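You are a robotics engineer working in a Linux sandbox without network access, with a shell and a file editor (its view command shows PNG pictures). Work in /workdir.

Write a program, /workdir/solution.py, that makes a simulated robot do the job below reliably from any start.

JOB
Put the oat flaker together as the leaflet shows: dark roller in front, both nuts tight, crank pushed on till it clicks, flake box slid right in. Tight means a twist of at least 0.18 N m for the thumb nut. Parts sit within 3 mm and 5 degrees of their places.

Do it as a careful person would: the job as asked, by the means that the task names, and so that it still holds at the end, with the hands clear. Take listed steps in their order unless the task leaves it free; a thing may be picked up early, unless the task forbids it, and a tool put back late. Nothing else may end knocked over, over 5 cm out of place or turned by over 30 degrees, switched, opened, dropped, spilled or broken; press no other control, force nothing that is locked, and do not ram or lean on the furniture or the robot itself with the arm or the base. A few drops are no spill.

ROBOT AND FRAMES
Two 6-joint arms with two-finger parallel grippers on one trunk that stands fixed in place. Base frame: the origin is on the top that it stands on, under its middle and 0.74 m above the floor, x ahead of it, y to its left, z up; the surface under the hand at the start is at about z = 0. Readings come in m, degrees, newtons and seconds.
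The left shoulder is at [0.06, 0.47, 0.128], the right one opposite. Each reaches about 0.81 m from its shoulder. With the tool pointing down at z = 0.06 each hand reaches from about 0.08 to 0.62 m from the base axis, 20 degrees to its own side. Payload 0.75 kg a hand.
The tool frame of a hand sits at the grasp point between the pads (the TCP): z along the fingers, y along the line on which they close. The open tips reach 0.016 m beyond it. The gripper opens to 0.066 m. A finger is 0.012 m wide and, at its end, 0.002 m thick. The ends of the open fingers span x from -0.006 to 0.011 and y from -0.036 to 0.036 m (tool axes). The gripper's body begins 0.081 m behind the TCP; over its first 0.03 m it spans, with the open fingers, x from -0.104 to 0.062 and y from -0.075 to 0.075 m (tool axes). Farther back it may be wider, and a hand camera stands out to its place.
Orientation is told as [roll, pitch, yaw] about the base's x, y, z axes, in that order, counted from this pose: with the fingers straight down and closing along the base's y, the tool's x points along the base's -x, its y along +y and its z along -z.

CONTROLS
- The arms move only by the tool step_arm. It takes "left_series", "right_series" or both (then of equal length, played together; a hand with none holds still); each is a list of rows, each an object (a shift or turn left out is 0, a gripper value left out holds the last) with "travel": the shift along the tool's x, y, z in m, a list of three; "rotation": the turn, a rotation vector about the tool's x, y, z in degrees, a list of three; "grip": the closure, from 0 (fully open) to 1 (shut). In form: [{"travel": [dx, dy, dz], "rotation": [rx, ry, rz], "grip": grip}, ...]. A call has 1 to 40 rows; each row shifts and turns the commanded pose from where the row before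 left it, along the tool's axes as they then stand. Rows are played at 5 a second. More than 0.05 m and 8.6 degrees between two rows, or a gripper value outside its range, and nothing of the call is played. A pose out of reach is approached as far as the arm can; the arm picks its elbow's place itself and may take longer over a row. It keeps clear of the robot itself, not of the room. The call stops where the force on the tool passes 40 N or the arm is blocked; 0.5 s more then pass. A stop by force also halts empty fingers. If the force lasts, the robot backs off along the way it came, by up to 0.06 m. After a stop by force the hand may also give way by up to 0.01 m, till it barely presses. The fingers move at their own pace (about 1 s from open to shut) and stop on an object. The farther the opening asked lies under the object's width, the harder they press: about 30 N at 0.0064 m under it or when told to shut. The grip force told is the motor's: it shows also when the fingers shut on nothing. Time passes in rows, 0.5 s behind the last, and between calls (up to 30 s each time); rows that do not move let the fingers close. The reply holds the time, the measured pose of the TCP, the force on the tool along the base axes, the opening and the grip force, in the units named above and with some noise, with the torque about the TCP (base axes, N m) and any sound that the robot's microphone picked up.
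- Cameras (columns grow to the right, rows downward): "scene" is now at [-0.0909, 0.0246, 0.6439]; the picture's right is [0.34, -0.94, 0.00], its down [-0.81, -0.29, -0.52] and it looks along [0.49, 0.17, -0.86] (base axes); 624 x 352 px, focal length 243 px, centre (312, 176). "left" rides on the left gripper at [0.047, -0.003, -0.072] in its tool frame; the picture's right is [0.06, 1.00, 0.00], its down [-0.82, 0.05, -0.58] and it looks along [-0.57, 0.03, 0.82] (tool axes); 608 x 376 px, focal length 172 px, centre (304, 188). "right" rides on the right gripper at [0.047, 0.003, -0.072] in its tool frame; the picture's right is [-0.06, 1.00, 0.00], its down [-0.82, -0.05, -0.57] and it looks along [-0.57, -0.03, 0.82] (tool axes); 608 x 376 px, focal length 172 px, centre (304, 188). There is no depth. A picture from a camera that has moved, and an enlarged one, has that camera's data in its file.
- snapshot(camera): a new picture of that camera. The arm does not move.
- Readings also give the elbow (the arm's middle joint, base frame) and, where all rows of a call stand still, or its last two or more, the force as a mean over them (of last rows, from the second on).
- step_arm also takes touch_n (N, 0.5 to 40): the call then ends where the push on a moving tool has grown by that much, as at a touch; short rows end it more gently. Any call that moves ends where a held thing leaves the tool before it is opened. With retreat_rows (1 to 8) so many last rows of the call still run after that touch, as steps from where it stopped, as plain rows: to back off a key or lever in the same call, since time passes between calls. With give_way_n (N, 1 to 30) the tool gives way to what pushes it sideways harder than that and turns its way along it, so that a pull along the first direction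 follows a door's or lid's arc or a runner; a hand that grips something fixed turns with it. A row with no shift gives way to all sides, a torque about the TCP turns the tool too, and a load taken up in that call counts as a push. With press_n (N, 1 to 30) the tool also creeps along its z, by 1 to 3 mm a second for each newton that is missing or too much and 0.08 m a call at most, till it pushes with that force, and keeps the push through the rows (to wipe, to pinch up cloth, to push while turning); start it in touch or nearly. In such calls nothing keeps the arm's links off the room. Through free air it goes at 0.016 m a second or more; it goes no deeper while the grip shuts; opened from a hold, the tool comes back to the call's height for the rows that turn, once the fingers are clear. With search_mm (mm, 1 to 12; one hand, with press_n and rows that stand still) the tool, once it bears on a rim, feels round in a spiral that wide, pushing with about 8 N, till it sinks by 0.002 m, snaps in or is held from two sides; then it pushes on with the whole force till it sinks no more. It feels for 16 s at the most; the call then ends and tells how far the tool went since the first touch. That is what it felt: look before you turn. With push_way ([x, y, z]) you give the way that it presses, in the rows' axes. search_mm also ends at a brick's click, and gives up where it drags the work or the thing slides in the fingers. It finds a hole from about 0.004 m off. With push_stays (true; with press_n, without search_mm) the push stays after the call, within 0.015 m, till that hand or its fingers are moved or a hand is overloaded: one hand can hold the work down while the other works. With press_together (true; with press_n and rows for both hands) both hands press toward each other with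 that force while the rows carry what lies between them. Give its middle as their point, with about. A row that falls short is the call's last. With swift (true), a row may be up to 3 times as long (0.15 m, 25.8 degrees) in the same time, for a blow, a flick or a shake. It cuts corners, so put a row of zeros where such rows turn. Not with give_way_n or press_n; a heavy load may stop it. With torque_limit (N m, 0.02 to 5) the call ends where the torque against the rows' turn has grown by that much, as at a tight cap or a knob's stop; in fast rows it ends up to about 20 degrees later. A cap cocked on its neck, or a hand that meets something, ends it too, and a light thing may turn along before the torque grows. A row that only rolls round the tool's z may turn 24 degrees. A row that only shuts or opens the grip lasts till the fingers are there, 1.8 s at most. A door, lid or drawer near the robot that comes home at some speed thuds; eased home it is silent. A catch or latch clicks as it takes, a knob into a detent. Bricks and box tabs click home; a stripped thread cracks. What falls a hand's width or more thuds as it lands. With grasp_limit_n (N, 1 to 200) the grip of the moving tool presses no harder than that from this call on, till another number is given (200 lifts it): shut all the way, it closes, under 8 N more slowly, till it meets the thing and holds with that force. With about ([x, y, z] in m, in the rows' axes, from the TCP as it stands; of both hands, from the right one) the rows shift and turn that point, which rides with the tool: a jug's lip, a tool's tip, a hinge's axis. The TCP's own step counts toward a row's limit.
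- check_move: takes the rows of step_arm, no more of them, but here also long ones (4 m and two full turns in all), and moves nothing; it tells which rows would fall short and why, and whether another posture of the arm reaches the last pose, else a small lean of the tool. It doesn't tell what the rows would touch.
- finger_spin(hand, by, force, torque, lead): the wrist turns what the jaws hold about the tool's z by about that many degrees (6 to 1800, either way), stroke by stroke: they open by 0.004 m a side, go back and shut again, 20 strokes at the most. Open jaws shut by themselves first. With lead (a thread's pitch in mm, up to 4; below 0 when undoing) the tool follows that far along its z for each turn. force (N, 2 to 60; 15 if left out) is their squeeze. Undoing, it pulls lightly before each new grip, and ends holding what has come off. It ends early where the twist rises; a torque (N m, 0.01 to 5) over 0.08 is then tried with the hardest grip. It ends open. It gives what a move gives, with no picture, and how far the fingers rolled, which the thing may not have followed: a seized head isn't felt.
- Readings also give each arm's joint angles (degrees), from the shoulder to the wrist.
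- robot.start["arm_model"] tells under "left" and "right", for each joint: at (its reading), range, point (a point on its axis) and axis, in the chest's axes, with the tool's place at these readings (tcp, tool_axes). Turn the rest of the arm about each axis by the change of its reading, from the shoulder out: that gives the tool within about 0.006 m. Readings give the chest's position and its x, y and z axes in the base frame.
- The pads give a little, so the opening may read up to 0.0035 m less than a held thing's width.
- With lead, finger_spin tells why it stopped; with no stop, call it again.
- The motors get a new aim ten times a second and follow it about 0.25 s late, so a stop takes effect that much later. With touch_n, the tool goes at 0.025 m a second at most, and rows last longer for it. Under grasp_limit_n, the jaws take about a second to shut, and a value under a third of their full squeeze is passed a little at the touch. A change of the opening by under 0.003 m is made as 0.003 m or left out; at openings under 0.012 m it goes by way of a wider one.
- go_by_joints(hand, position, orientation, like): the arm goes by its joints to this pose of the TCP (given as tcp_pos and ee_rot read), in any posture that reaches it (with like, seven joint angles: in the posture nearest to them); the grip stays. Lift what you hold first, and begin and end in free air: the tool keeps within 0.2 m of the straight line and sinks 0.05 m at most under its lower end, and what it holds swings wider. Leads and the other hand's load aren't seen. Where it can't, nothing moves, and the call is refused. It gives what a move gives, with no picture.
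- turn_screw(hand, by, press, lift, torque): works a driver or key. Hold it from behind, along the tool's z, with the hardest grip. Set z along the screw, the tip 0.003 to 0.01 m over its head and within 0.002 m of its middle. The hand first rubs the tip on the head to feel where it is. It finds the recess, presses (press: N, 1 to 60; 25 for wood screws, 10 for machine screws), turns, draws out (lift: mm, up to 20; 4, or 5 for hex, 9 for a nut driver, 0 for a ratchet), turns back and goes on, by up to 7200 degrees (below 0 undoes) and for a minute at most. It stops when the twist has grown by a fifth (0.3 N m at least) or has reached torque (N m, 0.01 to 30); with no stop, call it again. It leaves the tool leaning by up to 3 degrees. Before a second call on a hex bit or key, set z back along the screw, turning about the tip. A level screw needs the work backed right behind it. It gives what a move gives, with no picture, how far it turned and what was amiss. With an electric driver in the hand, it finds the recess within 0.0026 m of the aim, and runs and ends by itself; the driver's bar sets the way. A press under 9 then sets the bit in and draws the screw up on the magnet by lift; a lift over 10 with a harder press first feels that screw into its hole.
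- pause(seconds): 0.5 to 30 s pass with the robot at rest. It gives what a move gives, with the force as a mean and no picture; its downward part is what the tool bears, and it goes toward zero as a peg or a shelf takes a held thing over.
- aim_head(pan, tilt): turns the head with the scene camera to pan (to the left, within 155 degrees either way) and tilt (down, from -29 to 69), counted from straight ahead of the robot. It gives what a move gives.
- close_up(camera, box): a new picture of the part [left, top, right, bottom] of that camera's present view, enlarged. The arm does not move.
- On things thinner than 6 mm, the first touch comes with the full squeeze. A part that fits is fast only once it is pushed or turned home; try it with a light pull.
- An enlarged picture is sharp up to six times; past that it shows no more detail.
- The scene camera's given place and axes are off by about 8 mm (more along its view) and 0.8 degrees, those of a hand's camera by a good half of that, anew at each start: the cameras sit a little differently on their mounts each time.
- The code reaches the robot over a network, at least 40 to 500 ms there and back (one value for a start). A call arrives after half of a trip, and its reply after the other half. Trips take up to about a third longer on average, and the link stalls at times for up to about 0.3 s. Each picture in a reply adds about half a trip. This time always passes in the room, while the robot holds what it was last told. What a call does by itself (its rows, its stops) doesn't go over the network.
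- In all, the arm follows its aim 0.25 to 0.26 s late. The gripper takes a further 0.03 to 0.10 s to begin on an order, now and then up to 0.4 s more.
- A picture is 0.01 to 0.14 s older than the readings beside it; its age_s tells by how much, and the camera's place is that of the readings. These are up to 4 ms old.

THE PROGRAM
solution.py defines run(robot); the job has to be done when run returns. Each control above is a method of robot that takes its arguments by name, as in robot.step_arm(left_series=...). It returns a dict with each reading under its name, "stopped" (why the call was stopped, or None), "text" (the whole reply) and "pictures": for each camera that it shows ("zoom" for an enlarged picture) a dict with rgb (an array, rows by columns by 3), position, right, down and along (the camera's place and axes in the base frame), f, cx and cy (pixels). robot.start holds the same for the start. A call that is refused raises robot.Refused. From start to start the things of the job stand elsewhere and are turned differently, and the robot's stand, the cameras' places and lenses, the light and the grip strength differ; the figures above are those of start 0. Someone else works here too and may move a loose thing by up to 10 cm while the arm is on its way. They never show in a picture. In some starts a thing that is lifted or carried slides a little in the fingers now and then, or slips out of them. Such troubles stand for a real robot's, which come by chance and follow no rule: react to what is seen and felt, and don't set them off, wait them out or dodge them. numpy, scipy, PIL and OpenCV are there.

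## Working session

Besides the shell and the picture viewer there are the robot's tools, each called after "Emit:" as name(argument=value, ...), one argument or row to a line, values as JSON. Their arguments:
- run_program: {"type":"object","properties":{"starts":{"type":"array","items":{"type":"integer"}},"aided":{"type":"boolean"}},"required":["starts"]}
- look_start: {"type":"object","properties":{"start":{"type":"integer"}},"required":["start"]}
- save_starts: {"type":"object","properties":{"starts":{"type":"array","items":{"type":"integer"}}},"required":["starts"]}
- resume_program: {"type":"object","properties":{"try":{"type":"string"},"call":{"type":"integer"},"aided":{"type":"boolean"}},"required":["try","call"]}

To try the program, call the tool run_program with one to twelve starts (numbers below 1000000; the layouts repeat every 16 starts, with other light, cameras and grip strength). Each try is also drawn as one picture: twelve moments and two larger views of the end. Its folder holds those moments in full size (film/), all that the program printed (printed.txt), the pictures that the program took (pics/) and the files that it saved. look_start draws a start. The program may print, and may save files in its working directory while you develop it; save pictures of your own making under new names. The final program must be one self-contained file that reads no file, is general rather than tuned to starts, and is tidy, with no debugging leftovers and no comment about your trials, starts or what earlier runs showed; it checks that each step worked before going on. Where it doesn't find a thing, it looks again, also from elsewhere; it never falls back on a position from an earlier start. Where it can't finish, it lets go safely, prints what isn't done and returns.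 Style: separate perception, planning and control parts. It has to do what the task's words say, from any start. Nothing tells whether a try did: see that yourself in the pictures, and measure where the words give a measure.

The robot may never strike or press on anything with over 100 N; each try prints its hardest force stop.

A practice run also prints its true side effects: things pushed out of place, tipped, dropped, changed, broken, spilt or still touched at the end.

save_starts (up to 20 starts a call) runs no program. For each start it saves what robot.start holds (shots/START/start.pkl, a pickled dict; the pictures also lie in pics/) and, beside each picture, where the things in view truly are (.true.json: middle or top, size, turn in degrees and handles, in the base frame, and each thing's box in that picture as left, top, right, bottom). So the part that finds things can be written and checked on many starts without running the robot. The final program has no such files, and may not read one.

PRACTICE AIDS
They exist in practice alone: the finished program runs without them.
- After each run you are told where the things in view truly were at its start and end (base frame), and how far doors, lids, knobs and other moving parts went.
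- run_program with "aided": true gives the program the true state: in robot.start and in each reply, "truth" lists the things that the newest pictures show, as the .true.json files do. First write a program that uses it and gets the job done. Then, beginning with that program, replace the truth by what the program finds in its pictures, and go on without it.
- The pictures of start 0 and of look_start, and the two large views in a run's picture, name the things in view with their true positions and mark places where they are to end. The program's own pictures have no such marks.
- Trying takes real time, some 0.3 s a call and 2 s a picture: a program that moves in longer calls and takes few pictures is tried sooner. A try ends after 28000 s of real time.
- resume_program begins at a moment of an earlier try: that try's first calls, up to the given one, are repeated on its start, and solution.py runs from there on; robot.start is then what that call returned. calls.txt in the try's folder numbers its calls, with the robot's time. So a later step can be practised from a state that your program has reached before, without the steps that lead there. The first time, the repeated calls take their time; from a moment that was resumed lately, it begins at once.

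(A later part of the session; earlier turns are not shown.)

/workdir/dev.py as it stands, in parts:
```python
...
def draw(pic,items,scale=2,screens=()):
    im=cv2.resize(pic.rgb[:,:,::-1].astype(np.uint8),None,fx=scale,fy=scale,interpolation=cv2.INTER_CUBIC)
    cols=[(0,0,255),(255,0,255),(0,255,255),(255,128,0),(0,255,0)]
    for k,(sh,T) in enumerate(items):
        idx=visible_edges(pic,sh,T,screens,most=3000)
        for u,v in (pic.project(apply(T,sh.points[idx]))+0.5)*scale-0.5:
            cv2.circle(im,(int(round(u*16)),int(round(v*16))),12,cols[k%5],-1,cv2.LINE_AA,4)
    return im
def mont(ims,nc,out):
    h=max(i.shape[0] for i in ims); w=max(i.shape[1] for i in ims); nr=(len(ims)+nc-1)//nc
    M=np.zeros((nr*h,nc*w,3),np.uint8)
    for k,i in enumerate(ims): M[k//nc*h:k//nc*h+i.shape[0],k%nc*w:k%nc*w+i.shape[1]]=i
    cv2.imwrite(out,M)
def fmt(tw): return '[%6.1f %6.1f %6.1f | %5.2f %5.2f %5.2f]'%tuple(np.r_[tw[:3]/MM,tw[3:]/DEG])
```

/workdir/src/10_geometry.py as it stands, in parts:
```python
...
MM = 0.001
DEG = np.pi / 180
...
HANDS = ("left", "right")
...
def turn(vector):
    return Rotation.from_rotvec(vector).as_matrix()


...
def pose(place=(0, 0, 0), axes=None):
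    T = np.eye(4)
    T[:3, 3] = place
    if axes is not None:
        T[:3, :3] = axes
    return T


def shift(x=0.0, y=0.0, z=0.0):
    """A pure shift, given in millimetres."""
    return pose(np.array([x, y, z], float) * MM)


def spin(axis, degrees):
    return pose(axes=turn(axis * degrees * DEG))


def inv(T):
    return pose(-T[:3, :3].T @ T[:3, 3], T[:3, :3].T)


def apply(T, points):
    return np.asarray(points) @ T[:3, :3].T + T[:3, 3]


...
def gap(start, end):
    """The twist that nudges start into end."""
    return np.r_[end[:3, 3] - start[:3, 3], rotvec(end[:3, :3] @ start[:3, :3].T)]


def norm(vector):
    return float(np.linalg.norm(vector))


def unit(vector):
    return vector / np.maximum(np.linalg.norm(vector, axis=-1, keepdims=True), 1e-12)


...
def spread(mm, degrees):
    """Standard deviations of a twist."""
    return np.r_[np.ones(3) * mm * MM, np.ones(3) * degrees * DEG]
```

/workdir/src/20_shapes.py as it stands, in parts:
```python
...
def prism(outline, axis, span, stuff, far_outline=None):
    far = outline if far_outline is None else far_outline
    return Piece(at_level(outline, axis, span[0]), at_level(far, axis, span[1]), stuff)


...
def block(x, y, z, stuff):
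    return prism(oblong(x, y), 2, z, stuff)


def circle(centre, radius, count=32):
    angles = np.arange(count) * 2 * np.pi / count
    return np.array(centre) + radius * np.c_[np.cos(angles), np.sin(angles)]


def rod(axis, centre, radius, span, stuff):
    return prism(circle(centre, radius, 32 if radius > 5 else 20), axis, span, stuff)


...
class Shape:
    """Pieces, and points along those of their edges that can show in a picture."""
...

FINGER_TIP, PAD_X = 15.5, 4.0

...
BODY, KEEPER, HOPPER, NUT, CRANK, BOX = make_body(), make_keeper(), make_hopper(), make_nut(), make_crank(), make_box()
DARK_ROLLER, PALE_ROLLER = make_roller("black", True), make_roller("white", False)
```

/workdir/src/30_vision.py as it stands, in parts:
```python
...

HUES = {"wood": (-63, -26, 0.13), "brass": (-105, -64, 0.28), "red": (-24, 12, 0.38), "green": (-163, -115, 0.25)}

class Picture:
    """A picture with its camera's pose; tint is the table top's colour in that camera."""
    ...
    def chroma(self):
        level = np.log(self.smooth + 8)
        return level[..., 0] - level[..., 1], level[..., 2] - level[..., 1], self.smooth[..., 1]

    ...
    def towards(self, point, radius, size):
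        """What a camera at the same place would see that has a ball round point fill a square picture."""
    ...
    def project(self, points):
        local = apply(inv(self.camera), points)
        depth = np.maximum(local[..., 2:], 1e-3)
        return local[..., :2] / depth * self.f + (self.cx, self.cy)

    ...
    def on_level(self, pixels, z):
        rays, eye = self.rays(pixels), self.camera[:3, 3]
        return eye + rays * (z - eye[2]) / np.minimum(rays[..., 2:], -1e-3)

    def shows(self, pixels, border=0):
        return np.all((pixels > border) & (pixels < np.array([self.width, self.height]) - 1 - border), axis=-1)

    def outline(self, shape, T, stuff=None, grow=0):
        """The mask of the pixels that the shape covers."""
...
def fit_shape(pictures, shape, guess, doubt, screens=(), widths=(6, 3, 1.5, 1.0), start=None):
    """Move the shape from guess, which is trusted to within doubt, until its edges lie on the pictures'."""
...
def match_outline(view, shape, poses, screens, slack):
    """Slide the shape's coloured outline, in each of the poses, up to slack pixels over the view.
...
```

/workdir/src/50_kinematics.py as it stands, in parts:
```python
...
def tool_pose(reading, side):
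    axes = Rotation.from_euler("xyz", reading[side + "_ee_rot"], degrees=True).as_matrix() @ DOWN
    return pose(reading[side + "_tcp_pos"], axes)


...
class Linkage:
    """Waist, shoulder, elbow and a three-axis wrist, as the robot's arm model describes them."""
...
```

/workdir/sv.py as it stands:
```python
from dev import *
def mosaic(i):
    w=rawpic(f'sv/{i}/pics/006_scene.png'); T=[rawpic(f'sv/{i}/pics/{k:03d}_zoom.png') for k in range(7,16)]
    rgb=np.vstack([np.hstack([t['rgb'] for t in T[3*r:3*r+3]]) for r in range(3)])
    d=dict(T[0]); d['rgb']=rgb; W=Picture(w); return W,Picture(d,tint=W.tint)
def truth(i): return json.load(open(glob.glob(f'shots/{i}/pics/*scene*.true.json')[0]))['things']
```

```bash
cd /workdir && python - <<'E'
s=open('src/20_shapes.py').read()
a=s.index('FINGER_TIP, PAD_X')
s=s[:a]+'''def make_rest():
    """The board that the rollers lie on; origin under its middle."""
    return Shape([block((-70, 70), (-40, 40), (0, 12), "wood")], spacing=2.0)


def make_leaflet():
    """Origin in the middle of the lower edge; the sheet leans back along x."""
    sheet = prism([(0, 1), (150, 265), (153, 264), (3, 1)], 1, (-210, 210), "white")
    return Shape([sheet, block((3, 193), (-210, 210), (0, 1), "white")], spacing=5.0)


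def make_stand():
    """The robot's own camera mast and the feet of its arms."""
    pieces = [rod(2, (0, 0), 52, (0, 25), "black"), rod(2, (0, 0), 38, (25, 70), "black"),
              rod(2, (0, 0), 28, (70, 560), "black")]
    for y in (470, -470):
        pieces += [rod(2, (60, y), 108, (0, 20), "black"), rod(2, (60, y), 70, (20, 160), "black")]
    return Shape(pieces, spacing=100.0)


'''+s[a:]
s+='REST, LEAFLET, STAND = make_rest(), make_leaflet(), make_stand()\n'
open('src/20_shapes.py','w').write(s)
E
cat > src/35_search.py <<'E'


# ======================================================================================
# Perception: finding things on the table
# ======================================================================================

TABLE = np.array([[-0.03, -0.56], [0.72, 0.62]])
FLAT = np.array([1, 1, 0.15, 0.15, 0.15, 1])


class Thing:
    """Something on the table: its shape, the colour that gives it away, and the ways in which it can lie."""

    def __init__(self, name, shape, stuff, period, rests):
        self.name, self.shape, self.stuff, self.period, self.rests = name, shape, stuff, period, rests
        self.middle = (shape.corners.min(0) + shape.corners.max(0)) / 2
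        self.radius = np.linalg.norm(shape.corners - self.middle, axis=1).max()
        self.mark = np.vstack([piece.corners for piece in shape.pieces if piece.stuff == stuff]).mean(0)
        self.pose = None
        self.seated = False

    def centre(self):
        return apply(self.pose, self.middle)


def lying(shape, T):
    """The shape turned by T and set down on the table."""
    return pose(-Z * apply(T, shape.corners)[:, 2].min()) @ T


def make_things():
    up = np.eye(4)
    over, sides = spin(X, 180), [spin(X, 90), spin(X, -90)]
    rollers = [shift(z=26), shift(z=18)]
    things = [Thing("body", BODY, "wood", 360, [up]), Thing("leaflet", LEAFLET, "white", 360, [up]),
              Thing("pale roller", PALE_ROLLER, "white", 180, rollers),
              Thing("dark roller", DARK_ROLLER, "black", 360, rollers),
              Thing("roller rest", REST, "wood", 180, [up]),
              Thing("hopper", HOPPER, "green", 180, [up]),
              Thing("flake box", BOX, "wood", 360, [up] + [lying(BOX, T) for T in sides]),
              Thing("crank", CRANK, "red", 360, [shift(z=10), shift(z=10) @ over])]
    for which in ("first", "second"):
        things += [Thing(which + " keeper", KEEPER, "white", 180, [up] + [lying(KEEPER, T) for T in (sides[0], over)]),
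                   Thing(which + " nut", NUT, "brass", 15, [up])]
    return {thing.name: thing for thing in things}


def on_table(points):
    return np.all((points[..., :2] > TABLE[0]) & (points[..., :2] < TABLE[1]), axis=-1)


def free_mask(picture, stuff, level, screens):
    """Pixels of the stuff's colour that lie over the table and belong to none of the screens."""
    pixels = np.stack(np.meshgrid(np.arange(picture.width), np.arange(picture.height)), axis=2)
    mask = picture.mask(stuff) & on_table(picture.on_level(pixels, level))
    for shape, T, margin in screens:
        mask &= picture.outline(shape, T, grow=int(margin > 0) + 1) == 0
    return mask


def seeds(picture, thing, rest, screens):
    """Places on the table where patches of the thing's colour show, the largest patches first."""
    level = apply(rest, thing.mark)[2]
    mask = cv2.morphologyEx(free_mask(picture, thing.stuff, level, screens).astype(np.uint8), cv2.MORPH_CLOSE,
                            np.ones((3, 3), np.uint8))
    _, _, stats, centres = cv2.connectedComponentsWithStats(mask)
    found = []
    for area, centre in zip(stats[1:, cv2.CC_STAT_AREA], centres[1:]):
        place = picture.on_level(centre, level)
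        guess = pose(place - apply(rest, thing.mark)) @ rest
        share = area / max(picture.outline(thing.shape, guess, thing.stuff).sum(), 1)
        if area >= 5 and 0.08 < share < 4:
            found.append((abs(np.log(share)), place))
    return [place for _, place in sorted(found, key=lambda seed: seed[0])[:6]]


def match_on_table(picture, thing, rest, seed, screens, yaws=None):
    """The best (score, pose) pairs for the thing lying near the seed."""
    mark = apply(rest, thing.mark)
    reach = thing.radius + norm(thing.mark - thing.middle)
    view = picture.towards(seed, 1.5 * reach + 0.01, 96)
    yaws = np.arange(0, thing.period, 15) if yaws is None else yaws
    guesses = [pose(seed) @ spin(Z, yaw) @ pose(-mark) @ rest for yaw in yaws]
    return [(score, pose(view.on_level(view.project(seed) + pixels, seed[2]) - seed) @ T)
            for score, T, pixels in match_outline(view, thing.shape, guesses, screens, 20)[:3]]


def pixel_size(picture, point):
    return norm(point - picture.camera[:3, 3]) / picture.f


def refine(picture, thing, guess, doubt, screens):
    """Fit the thing from a rough guess; the fit's merit joins the edges found with the colours seen."""
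    rough = np.clip(3 * MM / pixel_size(picture, apply(guess, thing.middle)), 2, 9)
    fit = fit_shape([picture], thing.shape, guess, doubt, screens, np.geomspace(rough, 1, 6))
    view = picture.towards(apply(fit.pose, thing.middle), 1.3 * thing.radius, 96)
    colours = match_outline(view, thing.shape, [fit.pose], screens, 0)
    fit.merit = fit.support * colours[0][0] if colours and fit.count > 20 else 0
    return fit
E
cat > s3.py <<'E'
from sv import *
import time
B=pickle.load(open('tmp/bodies.pkl','rb'))
def level(T,cam):
    up=np.cross(T[:3,2],Z); C=pose(cam[:3,3])@pose(axes=turn(up))@pose(-cam[:3,3]); z=(C@T)[2,3]
    w=unit(cam[:3,2]*0.3-Z); return pose(w*z/-w[2])@C
NAMES={'pale roller':'pale roller','dark roller':'dark drive roller','roller rest':'roller rest','hopper':'hopper','flake box':'flake box','crank':'crank','first keeper':'bearing keeper','second keeper':'bearing keeper','first nut':'thumb nut','second nut':'thumb nut','leaflet':'leaflet'}
ims=[]; worlds={}
for i in map(int,sys.argv[1:] or range(16)):
    W,M=mosaic(i); C=level(B[i],W.camera); M.camera=C@M.camera; W.camera=C@W.camera
    th=make_things(); th['body'].pose=C@B[i]; line=''; t0=time.time()
    for name,t in th.items():
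        if name=='body': continue
        scr=[(STAND,np.eye(4),8*MM)]+[(o.shape,o.pose,0) for o in th.values() if o.pose is not None]
        res=[]
        if name=='leaflet':
            m=free_mask(W,'white',0.1,scr).astype(np.float32); l=cv2.minMaxLoc(cv2.blur(m,(81,61)))[3]; sd=W.on_level(np.array(l),0.13)
            t.mark=np.array([.075,0,.13])
            for sc,T in match_on_table(W,t,np.eye(4),sd,scr,range(-30,31,5)): 
                f=fit_shape([W],LEAFLET,T,spread(30,5)*FLAT,scr,(8,6,4,3,2,1.5,1)); f.merit=f.support; res.append((f.merit,sc,f))
        else:
          for sd in seeds(W,t,t.rests[0],scr):
            ms=match_on_table(W,t,t.rests[0],sd,scr)
            if not ms or ms[0][0]<0.3: continue
            fs=[(refine(M,t,T,spread(6,8)*FLAT,scr),sc) for sc,T in ms]; f,sc=max(fs,key=lambda a:a[0].merit); res.append((f.merit,sc,f))
        res.sort(key=lambda a:-a[0])
        if res:
            f=res[0][2]; c=apply(f.pose,t.middle); d=[(norm(c[:2]-a['centre'][:2]),c[:2]-a['centre'][:2]) for a in truth(i) if a['name']==NAMES[name]]
            e=min(d,key=lambda a:a[0])[1]/MM if d else (0,0)
            line+=' |%s %.2f/%.2f/%.2f(%.2f) %d,%d'%(name[:2]+name.split()[-1][0],res[0][0],res[0][1],f.support,res[1][0] if len(res)>1 else 0,*e)
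            if res[0][0]>0.35: t.pose=f.pose
        else: line+=' |%s -'%(name[:2]+name.split()[-1][0])
    print(i,'%.1fs'%(time.time()-t0),line)
    worlds[i]={n:t.pose for n,t in th.items()}
    ims.append(cv2.resize(draw(M,[(t.shape,t.pose) for t in th.values() if t.pose is not None],1)[200:1000,100:1500],None,fx=.45,fy=.45,interpolation=cv2.INTER_AREA))
mont(ims[:12],3,'tmp/a.png'); pickle.dump(worlds,open('tmp/worlds.pkl','wb'))
E
python s3.py
```

```text
0 5.2s  |lel 0.99/0.71/0.99(0.99) 14,-5 |par 0.85/0.73/0.92(0.34) 13,-5 |dar 0.75/0.60/0.92(0.44) 13,-4 |ror 0.48/0.43/0.86(0.48) 11,-6 |hoh - |flb 0.83/0.77/0.96(0.18) 13,-4 |crc - |fik 0.93/0.89/0.98(0.85) 13,-4 |fin - |sek 0.85/0.84/0.99(0.00) 13,-4 |sen -
1 4.7s  |lel 0.93/0.71/0.93(0.91) 27,-9 |par 0.86/0.84/0.96(0.43) 6,-6 |dar 0.72/0.61/0.93(0.21) 5,-5 |ror 0.45/0.80/0.60(0.42) 136,215 |hoh 0.38/0.44/1.00(0.00) 0,-9 |flb 0.13/0.39/0.37(0.00) 102,-1049 |crc 0.20/0.36/0.57(0.00) 101,442 |fik 0.75/0.53/1.00(0.00) 6,-8 |fin 0.61/0.78/0.87(0.00) 1,-6 |sek 0.18/0.37/0.52(0.00) 68,35 |sen -
2 4.0s  |lel 1.00/0.77/1.00(1.00) -4,3 |par 0.79/0.81/0.97(0.33) -1,3 |dar 0.56/0.52/0.88(0.23) -1,2 |ror 0.47/0.71/0.68(0.41) 29,288 |hoh - |flb 0.16/0.35/0.43(0.00) 41,-1047 |crc - |fik 0.91/0.71/0.96(0.00) 0,0 |fin 0.69/0.81/0.89(0.00) 2,0 |sek - |sen -
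3 5.7s  |lel 1.00/0.59/1.00(1.00) -7,8 |par 0.53/0.62/0.95(0.40) 0,4 |dar 0.61/0.61/0.99(0.31) -4,2 |ror 0.41/0.64/0.65(0.34) -79,196 |hoh 0.70/0.72/0.98(0.00) 0,6 |flb 0.17/0.40/0.47(0.13) 626,-542 |crc 0.76/0.54/0.96(0.00) -1,3 |fik 0.90/0.67/0.98(0.81) -7,4 |fin 0.56/0.82/0.81(0.54) 0,3 |sek 0.81/0.79/0.95(0.13) -6,5 |sen 0.54/0.75/0.83(0.00) 0,5
4 4.0s  |lel 1.00/0.78/1.00(1.00) 0,0 |par 0.83/0.85/0.97(0.36) -11,-1 |dar 0.67/0.70/0.91(0.22) -10,-1 |ror 0.41/0.51/0.75(0.41) -12,-3 |hoh 0.34/0.43/0.97(0.00) -10,-2 |flb 0.43/0.65/0.58(0.00) -11,-1 |crc 0.75/0.61/0.97(0.00) -10,-2 |fik 0.85/0.84/0.98(0.00) -11,-1 |fin 0.59/0.62/0.85(0.58) -11,-1 |sek - |sen 0.58/0.77/0.82(0.00) -10,-2
5 4.1s  |lel 1.00/0.86/1.00(1.00) 0,0 |par 0.69/0.93/0.81(0.20) -2,9 |dar 0.71/0.60/0.93(0.25) -2,9 |ror 0.54/0.77/0.70(0.39) 148,241 |hoh - |flb 0.16/0.32/0.44(0.12) -158,-215 |crc - |fik 0.81/0.65/0.86(0.00) -2,10 |fin 0.09/0.32/0.59(0.00) 68,-456 |sek - |sen 0.09/0.32/0.59(0.00) 68,-456
6 2.7s  |lel 0.98/0.59/0.98(0.97) 0,0 |par 0.75/0.74/0.88(0.28) -13,-1 |dar 0.51/0.56/0.83(0.50) -14,-1 |ror 0.56/0.75/0.77(0.42) -106,251 |hoh - |flb - |crc - |fik 0.84/0.79/0.89(0.00) -14,-1 |fin 0.60/0.77/0.83(0.57) -14,-1 |sek - |sen 0.57/0.76/0.84(0.00) -14,-1
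7 3.7s  |lel 1.00/0.79/1.00(1.00) 0,0 |par 0.83/0.88/0.91(0.37) 2,0 |dar 0.54/0.63/0.69(0.27) 0,4 |ror 0.46/0.53/0.80(0.45) 0,0 |hoh 0.63/0.55/1.00(0.00) -2,-2 |flb 0.76/0.74/0.99(0.00) 4,0 |crc - |fik 0.00/0.86/0.00(0.00) 5,-1 |fin 0.63/0.85/0.84(0.56) -1,0 |sek 0.00/0.86/0.00(0.00) 5,-1 |sen 0.56/0.80/0.82(0.00) -2,0
8 3.4s  |lel 0.98/0.66/0.98(0.98) 0,0 |par 0.82/0.81/0.92(0.08) -15,6 |dar 0.72/0.61/0.96(0.21) -15,6 |ror 0.54/0.67/0.82(0.43) 11,177 |hoh - |flb - |crc - |fik 0.00/0.70/0.00(0.00) -13,10 |fin 0.59/0.82/0.84(0.58) -9,4 |sek 0.00/0.70/0.00(0.00) -13,10 |sen 0.58/0.78/0.80(0.00) -9,6
9 5.7s  |lel 1.00/0.57/1.00(1.00) -2,0 |par 0.72/0.76/0.95(0.12) 0,-2 |dar 0.50/0.65/0.77(0.22) -2,-2 |ror 0.60/0.83/0.72(0.46) 0,0 |hoh 0.61/0.66/0.99(0.00) 0,0 |flb 0.16/0.34/0.51(0.13) 389,328 |crc 0.80/0.62/0.99(0.17) 0,-2 |fik 0.05/0.31/0.24(0.00) -38,414 |fin 0.60/0.78/0.84(0.55) 0,-1 |sek 0.05/0.31/0.24(0.00) -38,414 |sen 0.55/0.60/0.79(0.00) 0,-1
10 3.9s  |lel 0.37/0.41/0.37(0.22) 0,0 |par 0.87/0.88/0.98(0.00) 4,-1 |dar 0.65/0.64/0.90(0.26) 3,0 |ror 0.45/0.37/0.92(0.44) 7,0 |hoh 0.84/0.79/0.97(0.00) 1,-1 |flb 0.86/0.78/0.98(0.00) 4,0 |crc 0.78/0.67/0.96(0.00) 2,0 |fik 0.00/0.56/0.00(0.00) -509,476 |fin 0.64/0.30/0.89(0.62) 0,0 |sek 0.00/0.56/0.00(0.00) -509,476 |sen 0.62/0.44/0.85(0.00) 1,0
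11 4.1s  |lel 1.00/0.81/1.00(1.00) 1,4 |par 0.87/0.76/0.99(0.20) -2,3 |dar 0.65/0.62/0.85(0.64) -2,3 |ror 0.57/0.82/0.70(0.40) 197,199 |hoh 0.58/0.60/0.94(0.00) 0,5 |flb - |crc 0.72/0.60/0.90(0.00) 0,2 |fik - |fin 0.55/0.83/0.80(0.52) 0,3 |sek - |sen 0.52/0.75/0.78(0.00) 0,3
12 3.3s  |lel 0.98/0.79/0.98(0.98) 6,-9 |par 0.78/0.80/0.93(0.33) 5,-3 |dar 0.61/0.70/0.85(0.18) 5,-3 |ror 0.40/0.48/0.74(0.40) 4,-5 |hoh - |flb 0.77/0.66/0.97(0.00) 7,-5 |crc 0.37/0.30/1.00(0.00) 2,-4 |fik 0.85/0.68/0.97(0.00) 5,-5 |fin - |sek - |sen -
13 3.5s  |lel 1.00/0.67/1.00(1.00) 0,0 |par 0.83/0.85/0.94(0.32) -2,-2 |dar 0.70/0.62/0.89(0.22) -2,-2 |ror 0.48/0.79/0.69(0.43) 71,193 |hoh - |flb - |crc 0.18/0.39/0.52(0.00) -46,574 |fik 0.81/0.90/0.97(0.19) 0,-3 |fin 0.63/0.77/0.87(0.00) -6,-2 |sek - |sen -
14 4.3s  |lel 1.00/0.68/1.00(1.00) -4,12 |par 0.80/0.74/0.91(0.31) -2,10 |dar 0.49/0.62/0.69(0.48) -4,15 |ror 0.55/0.71/0.75(0.46) 179,107 |hoh 0.46/0.37/1.00(0.00) 3,4 |flb - |crc - |fik 0.88/0.69/0.98(0.84) -4,13 |fin 0.60/0.79/0.86(0.59) -1,10 |sek 0.84/0.80/0.89(0.00) -2,11 |sen 0.59/0.84/0.83(0.00) 0,9
15 4.7s  |lel 0.98/0.59/0.98(0.98) -12,13 |par 0.80/0.84/0.94(0.32) -9,11 |dar 0.68/0.62/0.93(0.17) -10,11 |ror 0.45/0.76/0.62(0.37) 2,235 |hoh - |flb 0.14/0.38/0.47(0.12) 440,-840 |crc - |fik 0.76/0.67/0.87(0.73) -8,8 |fin 0.61/0.82/0.84(0.60) -3,10 |sek 0.73/0.73/1.00(0.00) -8,13 |sen 0.60/0.84/0.88(0.00) -4,10
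```

```bash
cd /workdir && cat >> sv.py <<'E'
def level(T,cam):
    up=np.cross(T[:3,2],Z); C=pose(cam[:3,3])@pose(axes=turn(up))@pose(-cam[:3,3]); z=(C@T)[2,3]
    w=unit(cam[:3,2]*0.3-Z); return pose(w*z/-w[2])@C
TN={'pale roller':('pale roller',180),'dark drive roller':('dark roller',180),'roller rest':('roller rest',90),'hopper':('hopper',90),'flake box':('flake box',90),'crank':('crank',0),'bearing keeper':('first keeper',90),'thumb nut':('first nut',0)}
def true_poses(tr):
    th=make_things(); out=[]
    for a in tr:
        if a['name'] in TN:
            n,dy=TN[a['name']]; t=th[n]; R=spin(Z,a['yaw']+dy); out.append((t,pose(a['centre'])@R@pose(-t.middle)))
    return out
E
cat > s4.py <<'E'
from sv import *
B=pickle.load(open('tmp/bodies.pkl','rb')); Wd=pickle.load(open('tmp/worlds.pkl','rb'))
S={}; ims=[]
for i in range(16):
    W,M=mosaic(i); C=level(B[i],W.camera); M.camera=C@M.camera; W.camera=C@W.camera; b=C@B[i]
    tp=true_poses(truth(i)); off=[Wd[i]['pale roller'][:3,3]-T[:3,3] for t,T in tp if t.name=='pale roller'][0]*[1,1,0]
    items=[]
    for t,T in tp:
        f=fit_shape([M],t.shape,pose(off)@T,spread(4,2)*FLAT,[(BODY,b,0)],(8,6,4,2,1,1)); items.append((t,f.pose))
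    for P,key in ((M,'m'),):
      red,blue,green=P.chroma(); red,blue,light=red-P.tint[0]-.35,blue-P.tint[1]+.025,green/P.tint[2]
      bm=P.outline(BODY,b,grow=2)
      for t,T in items:
        for st in t.shape.stuffs:
            m=(cv2.erode(P.outline(t.shape,T,st),np.ones((3,3)))>0)&(bm==0)
            if t.name!='roller rest' and st!='steel': S.setdefault((t.name,st),[]).append(np.c_[red[m],blue[m],light[m]])
      m=(W.smooth[...,0]<0)
    pts=np.random.rand(4000,3)*[.55,.9,0]+[0.1,-.45,0]; px=M.project(pts); px=px[M.shows(px,2)].astype(int)
    al=sum(M.outline(t.shape,T,grow=3) for t,T in items)+bm+M.outline(LEAFLET,Wd[i]['leaflet'],grow=3)+M.outline(STAND,np.eye(4),grow=30); px=px[al[px[:,1],px[:,0]]==0]
    S.setdefault(('table',''),[]).append(np.c_[red[px[:,1],px[:,0]],blue[px[:,1],px[:,0]],light[px[:,1],px[:,0]]])
    print(i,W.tint.round(2),end=' ')
    if i<6: ims.append(cv2.resize(draw(M,[(t.shape,T) for t,T in items],1)[200:1000,100:1500],None,fx=.45,fy=.45,interpolation=cv2.INTER_AREA))
print()
for k,v in S.items():
    a=np.vstack(v); hue=np.arctan2(a[:,1],a[:,0])/DEG; hue=(hue+300)%360-300; d=np.hypot(a[:,0],a[:,1])
    print('%-26s'%str(k),'hue',np.percentile(hue,[2,10,50,90,98]).round(),'depth',np.percentile(d,[2,10,50,90,98]).round(2),'light',np.percentile(a[:,2],[2,10,50,90,98]).round(2))
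mont(ims,3,'tmp/a.png')
E
python s4.py
```

```text
0 [ -0.34  -0.03 126.37] 1 [ -0.47   0.05 114.55] 2 [ -0.38   0.04 107.47] 3 [ -0.41   0.01 102.56] 4 [-0.34 -0.05 86.38] 5 [ -0.4    0.01 120.68] 6 [-0.44  0.02 98.74] 7 [ -0.4    0.02 108.47] 8 [ -0.36  -0.01 128.26] 9 [ -0.37  -0.   109.38] 10 [ -0.44   0.03 127.85] 11 [ -0.38   0.01 113.04] 12 [ -0.4    0.01 104.21] 13 [ -0.31  -0.01 120.34] 14 [ -0.41   0.03 100.39] 15 [ -0.36  -0.   125.16] 
('dark roller', 'black')   hue [-272. -249. -228. -182.  -15.] depth [0.02 0.05 0.1  0.16 0.22] light [0.08 0.15 0.34 0.44 0.51]
('dark roller', 'brass')   hue [-241. -137.  -75.  -63.   30.] depth [0.02 0.05 0.59 1.   1.16] light [0.18 0.3  0.9  1.92 2.16]
('pale roller', 'white')   hue [-279. -204.  -49.    9.   39.] depth [0.   0.01 0.02 0.04 0.08] light [0.63 0.92 1.67 1.88 1.97]
('first keeper', 'white')  hue [-291. -186.  -88.   16.   41.] depth [0.01 0.02 0.03 0.08 0.14] light [0.54 0.85 1.86 2.2  2.3 ]
('hopper', 'green')        hue [-157. -153. -150. -145. -138.] depth [0.2  0.23 0.47 0.99 1.13] light [0.06 0.16 0.78 1.38 1.47]
('flake box', 'red')       hue [-46. -44. -13.  -9.  -6.] depth [0.25 0.35 0.84 1.14 1.24] light [0.07 0.14 0.5  1.25 1.66]
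('flake box', 'wood')      hue [-55. -50. -45. -41. -38.] depth [0.22 0.29 0.4  0.57 0.68] light [0.26 0.39 0.79 1.43 1.67]
('first nut', 'brass')     hue [-178. -115.  -77.  -73.  -51.] depth [0.27 0.36 0.6  0.87 1.14] light [0.04 0.24 1.61 2.14 2.35]
('crank', 'black')         hue [-280. -256. -228. -186.   -7.] depth [0.02 0.04 0.09 0.22 0.39] light [0.03 0.07 0.36 0.58 0.74]
('crank', 'red')           hue [-232.  -13.  -10.   -5.   -1.] depth [0.07 0.52 0.81 1.06 1.17] light [0.07 0.18 0.53 0.85 1.11]
('table', '')              hue [-187. -185. -183. -181. -179.] depth [0.31 0.32 0.35 0.38 0.41] light [0.53 0.76 1.01 1.2  1.26]
```

```bash
cd /workdir && sed -i 's/"green": (-163, -115, 0.25)/"green": (-166, -120, 0.16)/' src/30_vision.py && python - <<'E'
s=open('src/35_search.py').read()
s=s.replace('''              Thing("roller rest", REST, "wood", 180, [up]),
''','').replace('''              Thing("crank", CRANK, "red", 360, [shift(z=10), shift(z=10) @ over])]''','''              Thing("crank", CRANK, "red", 360, [shift(z=10), shift(z=10) @ over]),
              Thing("roller rest", REST, "wood", 180, [up])]''')
open('src/35_search.py','w').write(s)
s=open('s3.py').read()
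s=s.replace("ms=match_on_table(W,t,t.rests[0],sd,scr)\n            if not ms or ms[0][0]<0.3: continue","ms=match_on_table(M,t,t.rests[0],sd,scr)\n            if not ms or ms[0][0]<0.2: continue")
s=s.replace("%d,%d'%(name[:2]+name.split()[-1][0],res[0][0],res[0][1],f.support,res[1][0] if len(res)>1 else 0,*e)","%s'%(name[:2]+name.split()[-1][0],res[0][0],res[0][1],f.support,res[1][0] if len(res)>1 else 0,'' if norm(np.array(e))<25 else 'XX')").replace("%.2f/%.2f/%.2f(%.2f)","%.2f/%.1f/%.1f(%.1f)")
open('s3.py','w').write(s)
E
python s3.py | sed 's/0\././g'
```

```text
0 6.1s  |lel .99/.7/1.0(1.0)  |par .85/.7/.9(.3)  |dar .75/.8/.9(.8)  |hoh - |flb .83/.8/1.0(.2)  |crc - |ror .48/.5/.9(.5)  |fik .93/.6/1.0(.8)  |fin .54/.8/.8(.0)  |sek .85/.6/1.0(.0)  |sen -
1 5.5s  |lel .93/.7/.9(.9) XX |par .86/.8/1.0(.4)  |dar .72/.8/.9(.2)  |hoh .57/.5/1.0(.0)  |flb .88/.8/1.0(.2)  |crc - |ror .41/.5/.8(.4)  |fik .51/.6/.9(.0)  |fin .60/.8/.9(.0)  |sek .18/.3/.5(.0) XX |sen -
2 4.6s  |lel 1.00/.8/1.0(1.0)  |par .79/.8/1.0(.3)  |dar .56/.7/.9(.3)  |hoh - |flb .81/.8/1.0(.2)  |crc - |ror .41/.4/.8(.4)  |fik .91/.8/1.0(.0)  |fin .69/.8/.9(.1)  |sek - |sen .13/.2/.8(.0) XX
3 6.8s  |lel 1.00/.6/1.0(1.0)  |par .49/.6/.9(.4)  |dar .61/.7/1.0(.3)  |hoh .82/.8/1.0(.0)  |flb .70/.7/.8(.2)  |crc .76/.7/1.0(.0)  |ror .34/.5/.7(.2)  |fik .90/.7/1.0(.8)  |fin .55/.8/.8(.5)  |sek .81/.8/.9(.2)  |sen .54/.8/.8(.0) 
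4 5.2s  |lel 1.00/.8/1.0(1.0)  |par .83/.8/1.0(.4)  |dar .67/.8/.9(.3)  |hoh .44/.5/.9(.0)  |flb .43/.6/.6(.2)  |crc .75/.7/1.0(.0)  |ror .41/.5/.8(.4)  |fik .85/.8/1.0(.1)  |fin .59/.8/.8(.6)  |sek .11/.4/.4(.0) XX |sen .57/.8/.8(.0) 
5 5.3s  |lel 1.00/.9/1.0(1.0)  |par .69/.9/.8(.2)  |dar .71/.7/.9(.2)  |hoh - |flb .80/.8/1.0(.2)  |crc - |ror .39/.6/.7(.4)  |fik .81/.6/.9(.0)  |fin .13/.2/.7(.1) XX |sek - |sen .13/.2/.7(.1) XX
6 3.2s  |lel .98/.6/1.0(1.0)  |par .75/.9/.9(.2)  |dar .51/.6/.8(.5)  |hoh - |flb .77/.8/1.0(.2)  |crc - |ror .54/.5/1.0(.4)  |fik .84/.9/.9(.0)  |fin .61/.8/.8(.6)  |sek - |sen .56/.8/.8(.0) 
7 4.9s  |lel 1.00/.8/1.0(1.0)  |par .83/.9/.9(.4)  |dar .71/.8/.9(.3)  |hoh .63/.6/1.0(.0)  |flb .76/.7/1.0(.1)  |crc - |ror .44/.5/.8(.4)  |fik .00/.8/.0(.0)  |fin .63/.8/.8(.6)  |sek .00/.8/.0(.0)  |sen .56/.8/.8(.0) 
8 4.9s  |lel .98/.7/1.0(1.0)  |par .82/.8/.9(.1)  |dar .72/.7/1.0(.2)  |hoh - |flb .70/.7/.9(.1)  |crc - |ror .43/.5/.8(.4)  |fik .11/.3/.4(.0) XX |fin .59/.8/.8(.6)  |sek .11/.3/.4(.0) XX |sen .57/.8/.8(.0) 
9 7.5s  |lel 1.00/.6/1.0(1.0)  |par .66/.8/.9(.1)  |dar .55/.6/.9(.2)  |hoh .70/.6/1.0(.0)  |flb .81/.8/.9(.2)  |crc .80/.7/1.0(.0)  |ror .45/.4/.9(.4)  |fik .05/.3/.2(.0) XX |fin .60/.8/.8(.6)  |sek .05/.3/.2(.0) XX |sen .56/.8/.8(.0) 
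10 5.0s  |lel .37/.4/.4(.2)  |par .87/.9/1.0(.0)  |dar .65/.7/.9(.3)  |hoh .86/.8/1.0(.0)  |flb .86/.8/1.0(.2)  |crc .78/.7/1.0(.0)  |ror .47/.4/1.0(.4)  |fik - |fin .64/.7/.9(.6)  |sek - |sen .63/.7/.9(.0) 
11 5.2s  |lel 1.00/.8/1.0(1.0)  |par .87/.8/1.0(.2)  |dar .65/.7/.9(.6)  |hoh .67/.7/.9(.0)  |flb .79/.8/1.0(.1)  |crc .72/.8/.9(.0)  |ror .40/.5/.7(.4)  |fik - |fin .55/.8/.8(.5)  |sek - |sen .52/.8/.8(.0) 
12 4.6s  |lel .98/.8/1.0(1.0)  |par .78/.8/.9(.3)  |dar .62/.7/.8(.2)  |hoh - |flb .77/.7/1.0(.1)  |crc .37/.3/1.0(.0)  |ror .40/.5/.7(.4)  |fik .86/.9/1.0(.0)  |fin .48/.7/.8(.0)  |sek - |sen -
13 4.8s  |lel 1.00/.7/1.0(1.0)  |par .83/.8/.9(.3)  |dar .71/.7/.9(.2)  |hoh - |flb .87/.8/1.0(.1)  |crc .19/.3/.6(.0) XX |ror .43/.4/.8(.4)  |fik .81/.8/1.0(.0)  |fin .63/.8/.9(.5)  |sek - |sen .51/.6/.9(.0) 
14 5.6s  |lel 1.00/.7/1.0(1.0)  |par .80/.7/.9(.3)  |dar .70/.8/.9(.7)  |hoh .48/.4/1.0(.0)  |flb .81/.8/1.0(.1)  |crc - |ror .42/.5/.8(.4)  |fik .88/.7/1.0(.8)  |fin .60/.8/.9(.6)  |sek .84/.8/.9(.0)  |sen .59/.8/.8(.0) 
15 5.7s  |lel .98/.6/1.0(1.0)  |par .81/.8/.9(.3)  |dar .69/.6/.9(.2)  |hoh - |flb .84/.8/1.0(.2)  |crc - |ror .37/.5/.7(.4)  |fik .76/.6/.9(.7)  |fin .60/.8/.9(.6)  |sek .73/.6/1.0(.0)  |sen .60/.8/.8(.1) 
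```

```bash
cd /workdir && python - <<'E'
s=open('src/20_shapes.py').read()
s=s.replace('rod(2, (0, 0), 28, (70, 560), "black")]','prism(circle((0, 0), 28), 2, (70, 500), "black", circle((-80, 0), 28))]')
open('src/20_shapes.py','w').write(s)
E
python s3.py | sed 's/0\././g' | cut -d'|' -f1,5-
```

```text
0 6.4s  |hoh .82/.8/.9(.0)  |flb .83/.8/1.0(.2)  |crc .70/.6/.9(.0)  |ror .48/.5/.9(.5)  |fik .93/.6/1.0(.8)  |fin .58/.8/.8(.6)  |sek .85/.6/1.0(.0)  |sen .55/.8/.8(.0) 
1 5.8s  |hoh .88/.8/1.0(.0)  |flb .88/.8/1.0(.2)  |crc .78/.8/.9(.0)  |ror .41/.5/.8(.4)  |fik .81/.9/.9(.0)  |fin .62/.8/.9(.6)  |sek .17/.3/.6(.0) XX |sen .60/.8/.9(.0) 
2 6.2s  |hoh .94/.7/1.0(.0)  |flb .81/.8/1.0(.2)  |crc .69/.7/.9(.0)  |ror .42/.5/.8(.4)  |fik .88/.8/.9(.8)  |fin .69/.8/.9(.6)  |sek .81/.7/1.0(.0)  |sen .60/.8/.9(.1) 
3 6.8s  |hoh .85/.8/1.0(.0)  |flb .70/.7/.8(.2)  |crc .76/.7/1.0(.0)  |ror .40/.5/.7(.4)  |fik .90/.7/1.0(.8)  |fin .55/.8/.8(.5)  |sek .81/.8/.9(.2)  |sen .54/.8/.8(.0) 
4 5.7s  |hoh .84/.8/1.0(.0)  |flb .43/.6/.6(.2)  |crc .69/.7/.9(.0)  |ror .43/.5/.8(.4)  |fik .87/.8/1.0(.8)  |fin .59/.8/.8(.6)  |sek .79/.6/1.0(.1)  |sen .57/.8/.8(.0) 
5 5.7s  |hoh .92/.8/1.0(.0)  |flb .80/.8/1.0(.2)  |crc .74/.7/.9(.0)  |ror .39/.6/.7(.4)  |fik .81/.6/.9(.0)  |fin .58/.8/.8(.1)  |sek - |sen .13/.2/.7(.1) XX
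6 4.3s  |hoh .86/.8/1.0(.0)  |flb .77/.8/1.0(.0)  |crc .82/.6/1.0(.0)  |ror .50/.5/1.0(.4)  |fik .84/.9/.9(.7)  |fin .61/.8/.8(.6)  |sek .72/.7/1.0(.0)  |sen .56/.8/.8(.0) 
7 5.7s  |hoh .86/.7/1.0(.0)  |flb .76/.7/1.0(.1)  |crc .78/.7/1.0(.0)  |ror .44/.5/.8(.4)  |fik .84/.8/1.0(.8)  |fin .63/.8/.8(.6)  |sek .83/.6/1.0(.0)  |sen .56/.8/.8(.0) 
8 7.5s  |hoh .89/.9/.9(.0)  |flb .70/.7/.9(.1)  |crc .77/.7/.9(.0)  |ror .43/.5/.8(.4)  |fik .86/.9/1.0(.6)  |fin .59/.8/.8(.6)  |sek .60/.6/1.0(.1)  |sen .57/.8/.8(.0) 
9 7.3s  |hoh .88/.7/1.0(.0)  |flb .81/.8/.9(.2)  |crc .80/.7/1.0(.0)  |ror .53/.4/.9(.5)  |fik .82/.6/1.0(.7)  |fin .60/.8/.8(.6)  |sek .74/.6/.9(.0)  |sen .56/.8/.8(.0) 
10 6.4s  |hoh .86/.8/1.0(.0)  |flb .88/.7/1.0(.0)  |crc .78/.7/1.0(.0)  |ror .50/.5/.9(.5)  |fik .90/.9/1.0(.7)  |fin .64/.7/.9(.6)  |sek .71/.5/1.0(.0)  |sen .63/.7/.9(.0) 
11 7.0s  |hoh .89/.8/1.0(.0)  |flb .79/.8/1.0(.1)  |crc .72/.8/.9(.0)  |ror .38/.5/.7(.4)  |fik .79/.6/1.0(.8)  |fin .55/.8/.8(.5)  |sek .78/.8/1.0(.0)  |sen .53/.8/.8(.0) 
12 5.6s  |hoh .87/.8/1.0(.0)  |flb .77/.7/1.0(.1)  |crc .77/.7/.9(.0)  |ror .40/.5/.7(.4)  |fik .87/.7/1.0(.0)  |fin .60/.8/.8(.5)  |sek - |sen .48/.7/.8(.0) 
13 5.2s  |hoh .89/.8/1.0(.0)  |flb .87/.8/1.0(.1)  |crc .73/.7/.9(.0)  |ror .39/.4/.7(.4)  |fik .81/.8/1.0(.3)  |fin .63/.8/.9(.5)  |sek .32/.3/.9(.0)  |sen .54/.6/.9(.0) 
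14 5.9s  |hoh .85/.8/1.0(.0)  |flb .81/.8/1.0(.1)  |crc .75/.7/.9(.0)  |ror .42/.5/.8(.4)  |fik .88/.7/1.0(.8)  |fin .61/.8/.9(.6)  |sek .84/.8/.9(.0)  |sen .59/.8/.8(.0) 
15 6.8s  |hoh .89/.6/1.0(.0)  |flb .84/.8/1.0(.2)  |crc .69/.7/.9(.0)  |ror .37/.5/.7(.4)  |fik .76/.6/.9(.7)  |fin .60/.8/.9(.6)  |sek .74/.7/1.0(.0)  |sen .60/.8/.8(.1) 
```

View /workdir/tmp/a.png

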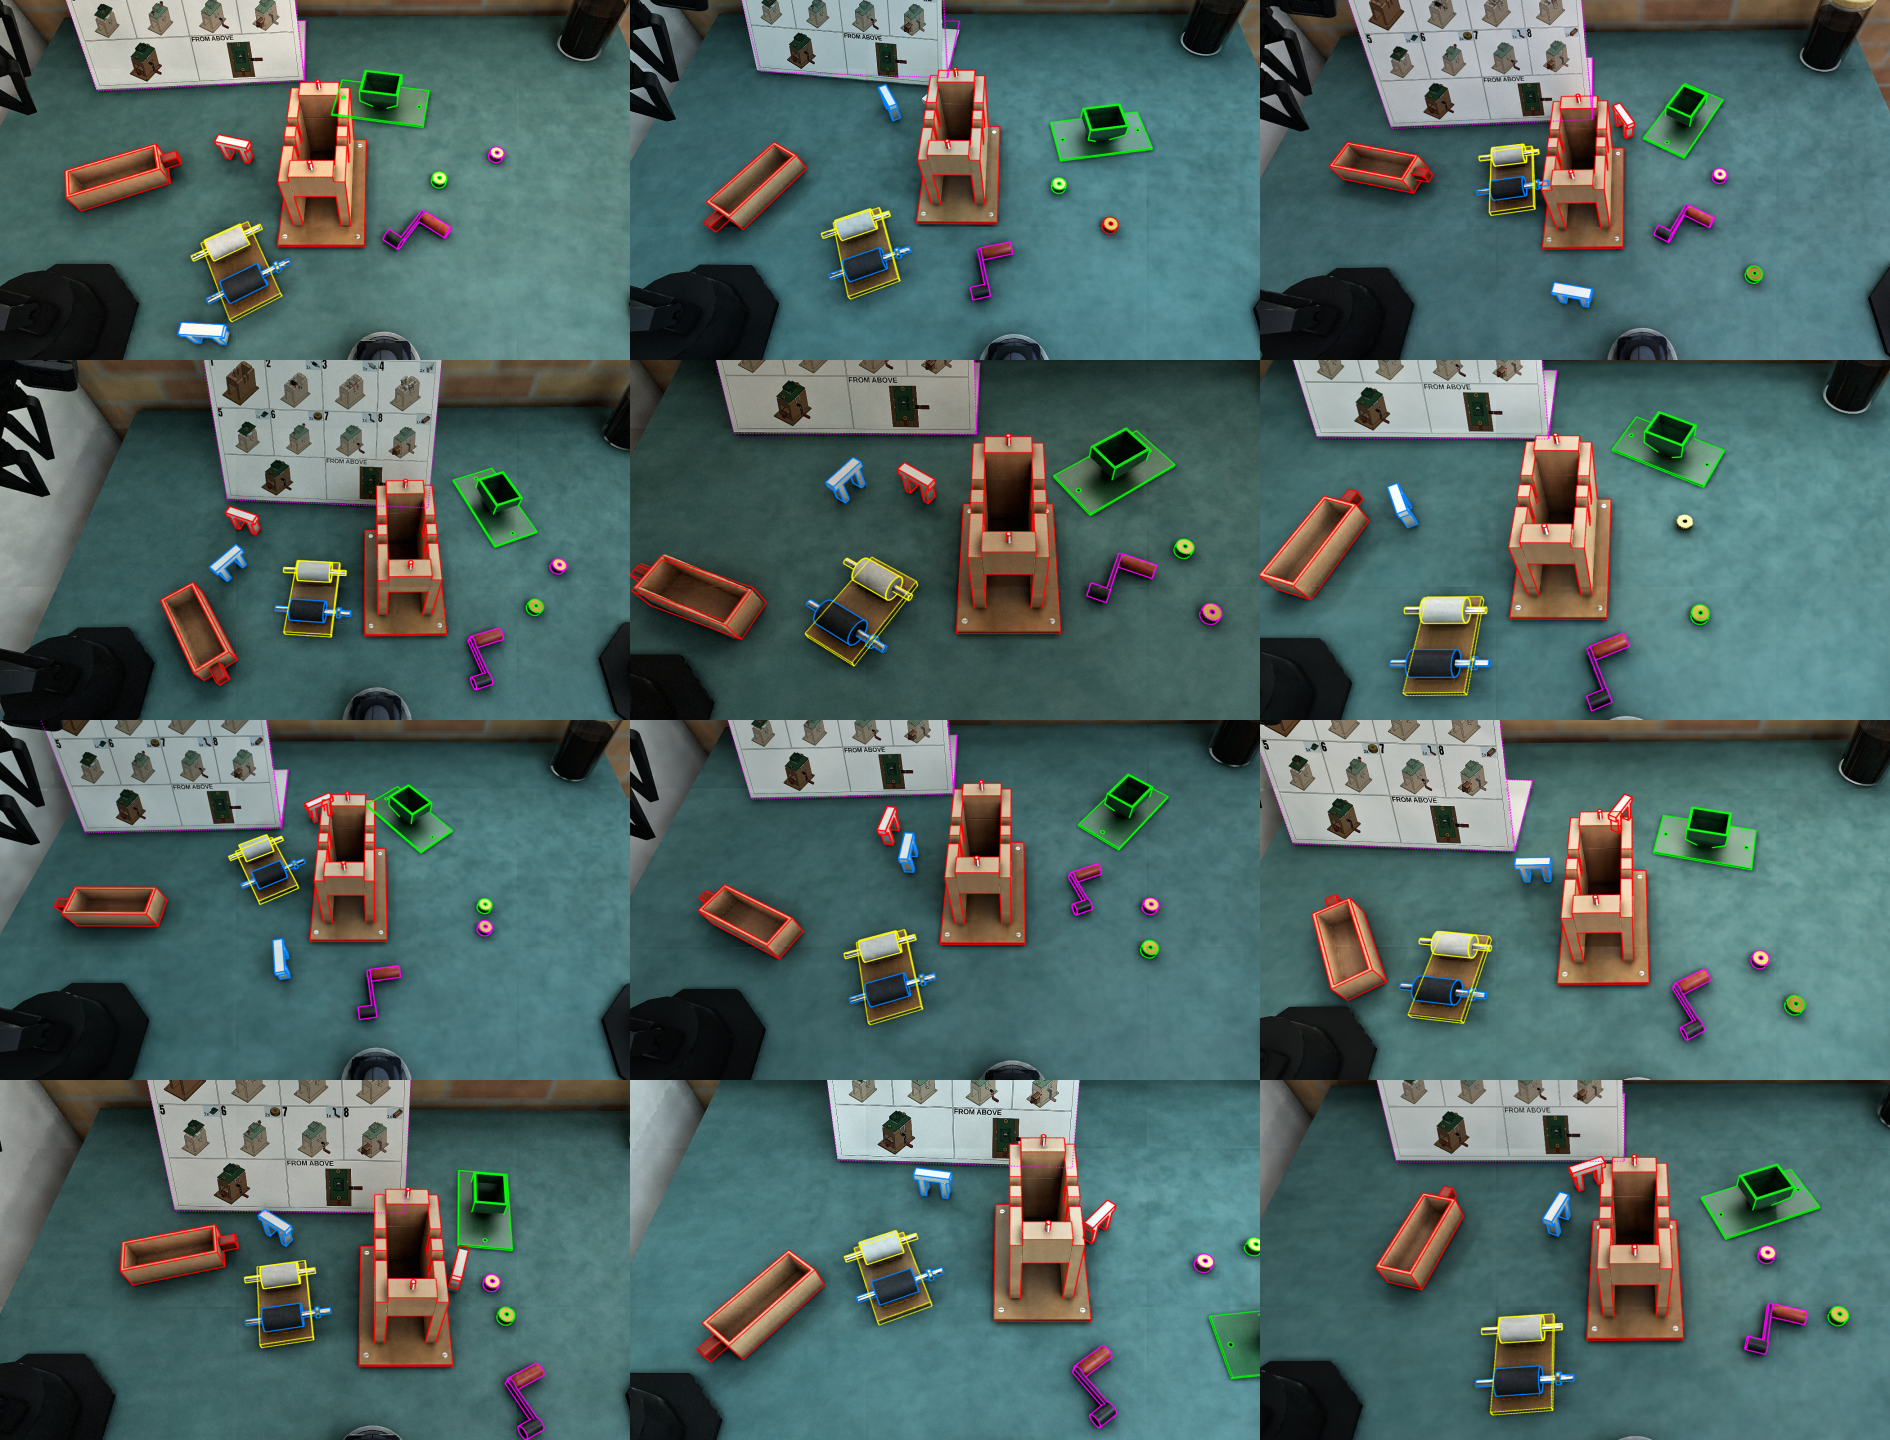

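```bash
cd /workdir && cat sv/0/pics/004_left.json; echo; python - <<'E'
import pickle,numpy as np
for i in (0,3,7,12):
    s=pickle.load(open(f'/workdir/shots/{i}/start.pkl','rb'))
    print(s['arm_model']['left']['point'][1],s['arm_model']['right']['point'][1],s['chest position'],s['pictures']['left']['f'],s['pictures']['right']['f'],s['pictures']['left']['position'],s['pictures']['left']['rgb'].shape, s['pictures']['left'].keys())
E
python - <<'E'
from dev import *
for i in (0,3,7,12):
    s=pickle.load(open(f'/workdir/shots/{i}/start.pkl','rb'))
    for h in HANDS:
        k=Linkage(s,h); print(k.upper,k.fore,k.hand,k.crook/DEG,fmt(gap(np.eye(4),inv(tool_pose(s,h))@Picture(s['pictures'][h]).camera)))
E
```

```text
{"position": [0.2533, 0.4628, 0.3593], "right": [0.9183, 0.3957, -0.0149], "down": [0.3309, -0.746, 0.578], "along": [0.2176, -0.5357, -0.8159], "f": 171.7, "cx": 304.0, "cy": 188.0, "age_s": 0.034}
[0.06, 0.47, 0.0] [0.06, -0.47, 0.0] [0.0001, -0.0001, 0.1281] 171.7 171.7 [0.2688 0.1583 0.3622] (376, 608, 3) dict_keys(['position', 'right', 'down', 'along', 'f', 'cx', 'cy', 'age_s', 'rgb'])
[0.06, 0.47, 0.0] [0.06, -0.47, 0.0] [0.0001, -0.0001, 0.1282] 171.7 171.7 [0.2389 0.0474 0.3611] (376, 608, 3) dict_keys(['position', 'right', 'down', 'along', 'f', 'cx', 'cy', 'age_s', 'rgb'])
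[0.06, 0.47, 0.0] [0.06, -0.47, 0.0] [0.0001, -0.0, 0.1281] 171.7 171.7 [0.2343 0.0675 0.3612] (376, 608, 3) dict_keys(['position', 'right', 'down', 'along', 'f', 'cx', 'cy', 'age_s', 'rgb'])
[0.06, 0.47, 0.0] [0.06, -0.47, 0.0] [0.0001, -0.0, 0.128] 171.7 171.7 [0.2518 0.1876 0.3624] (376, 608, 3) dict_keys(['position', 'right', 'down', 'along', 'f', 'cx', 'cy', 'age_s', 'rgb'])
0.3059330809180334 0.29993074200555037 0.19971286888931322 11.234235097485172 [  46.9   -3.1  -71.7 | -28.11 -26.44 83.63]
0.30585426268077415 0.2999866830377642 0.19971887742524494 11.225847454085045 [  47.6    2.8  -71.7 | -26.89 -28.50 90.23]
0.30584641570566096 0.3000531452926298 0.19972022932091785 11.225061675572194 [  47.2   -3.1  -72.1 | -28.04 -26.55 83.65]
0.30588733219929193 0.3000763069620792 0.19981301258927056 11.214151778915049 [  47.9    2.8  -71.3 | -26.80 -28.67 90.21]
0.3058554397096772 0.29998663303554046 0.19971572296642046 11.219224226165178 [  47.4   -3.3  -71.9 | -28.10 -26.29 83.77]
0.305882510124394 0.2999958333043978 0.19971534743228922 11.229468260120445 [  47.4    3.3  -71.6 | -26.83 -28.40 90.35]
0.30587574274531804 0.3000530786377637 0.1997113166548155 11.21907918945233 [  47.5   -2.4  -71.8 | -28.17 -26.47 83.52]
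0.3058688771352849 0.3000554282128553 0.19971702481260828 11.218177043171078 [  47.3    2.5  -71.6 | -26.89 -28.63 90.13]
```

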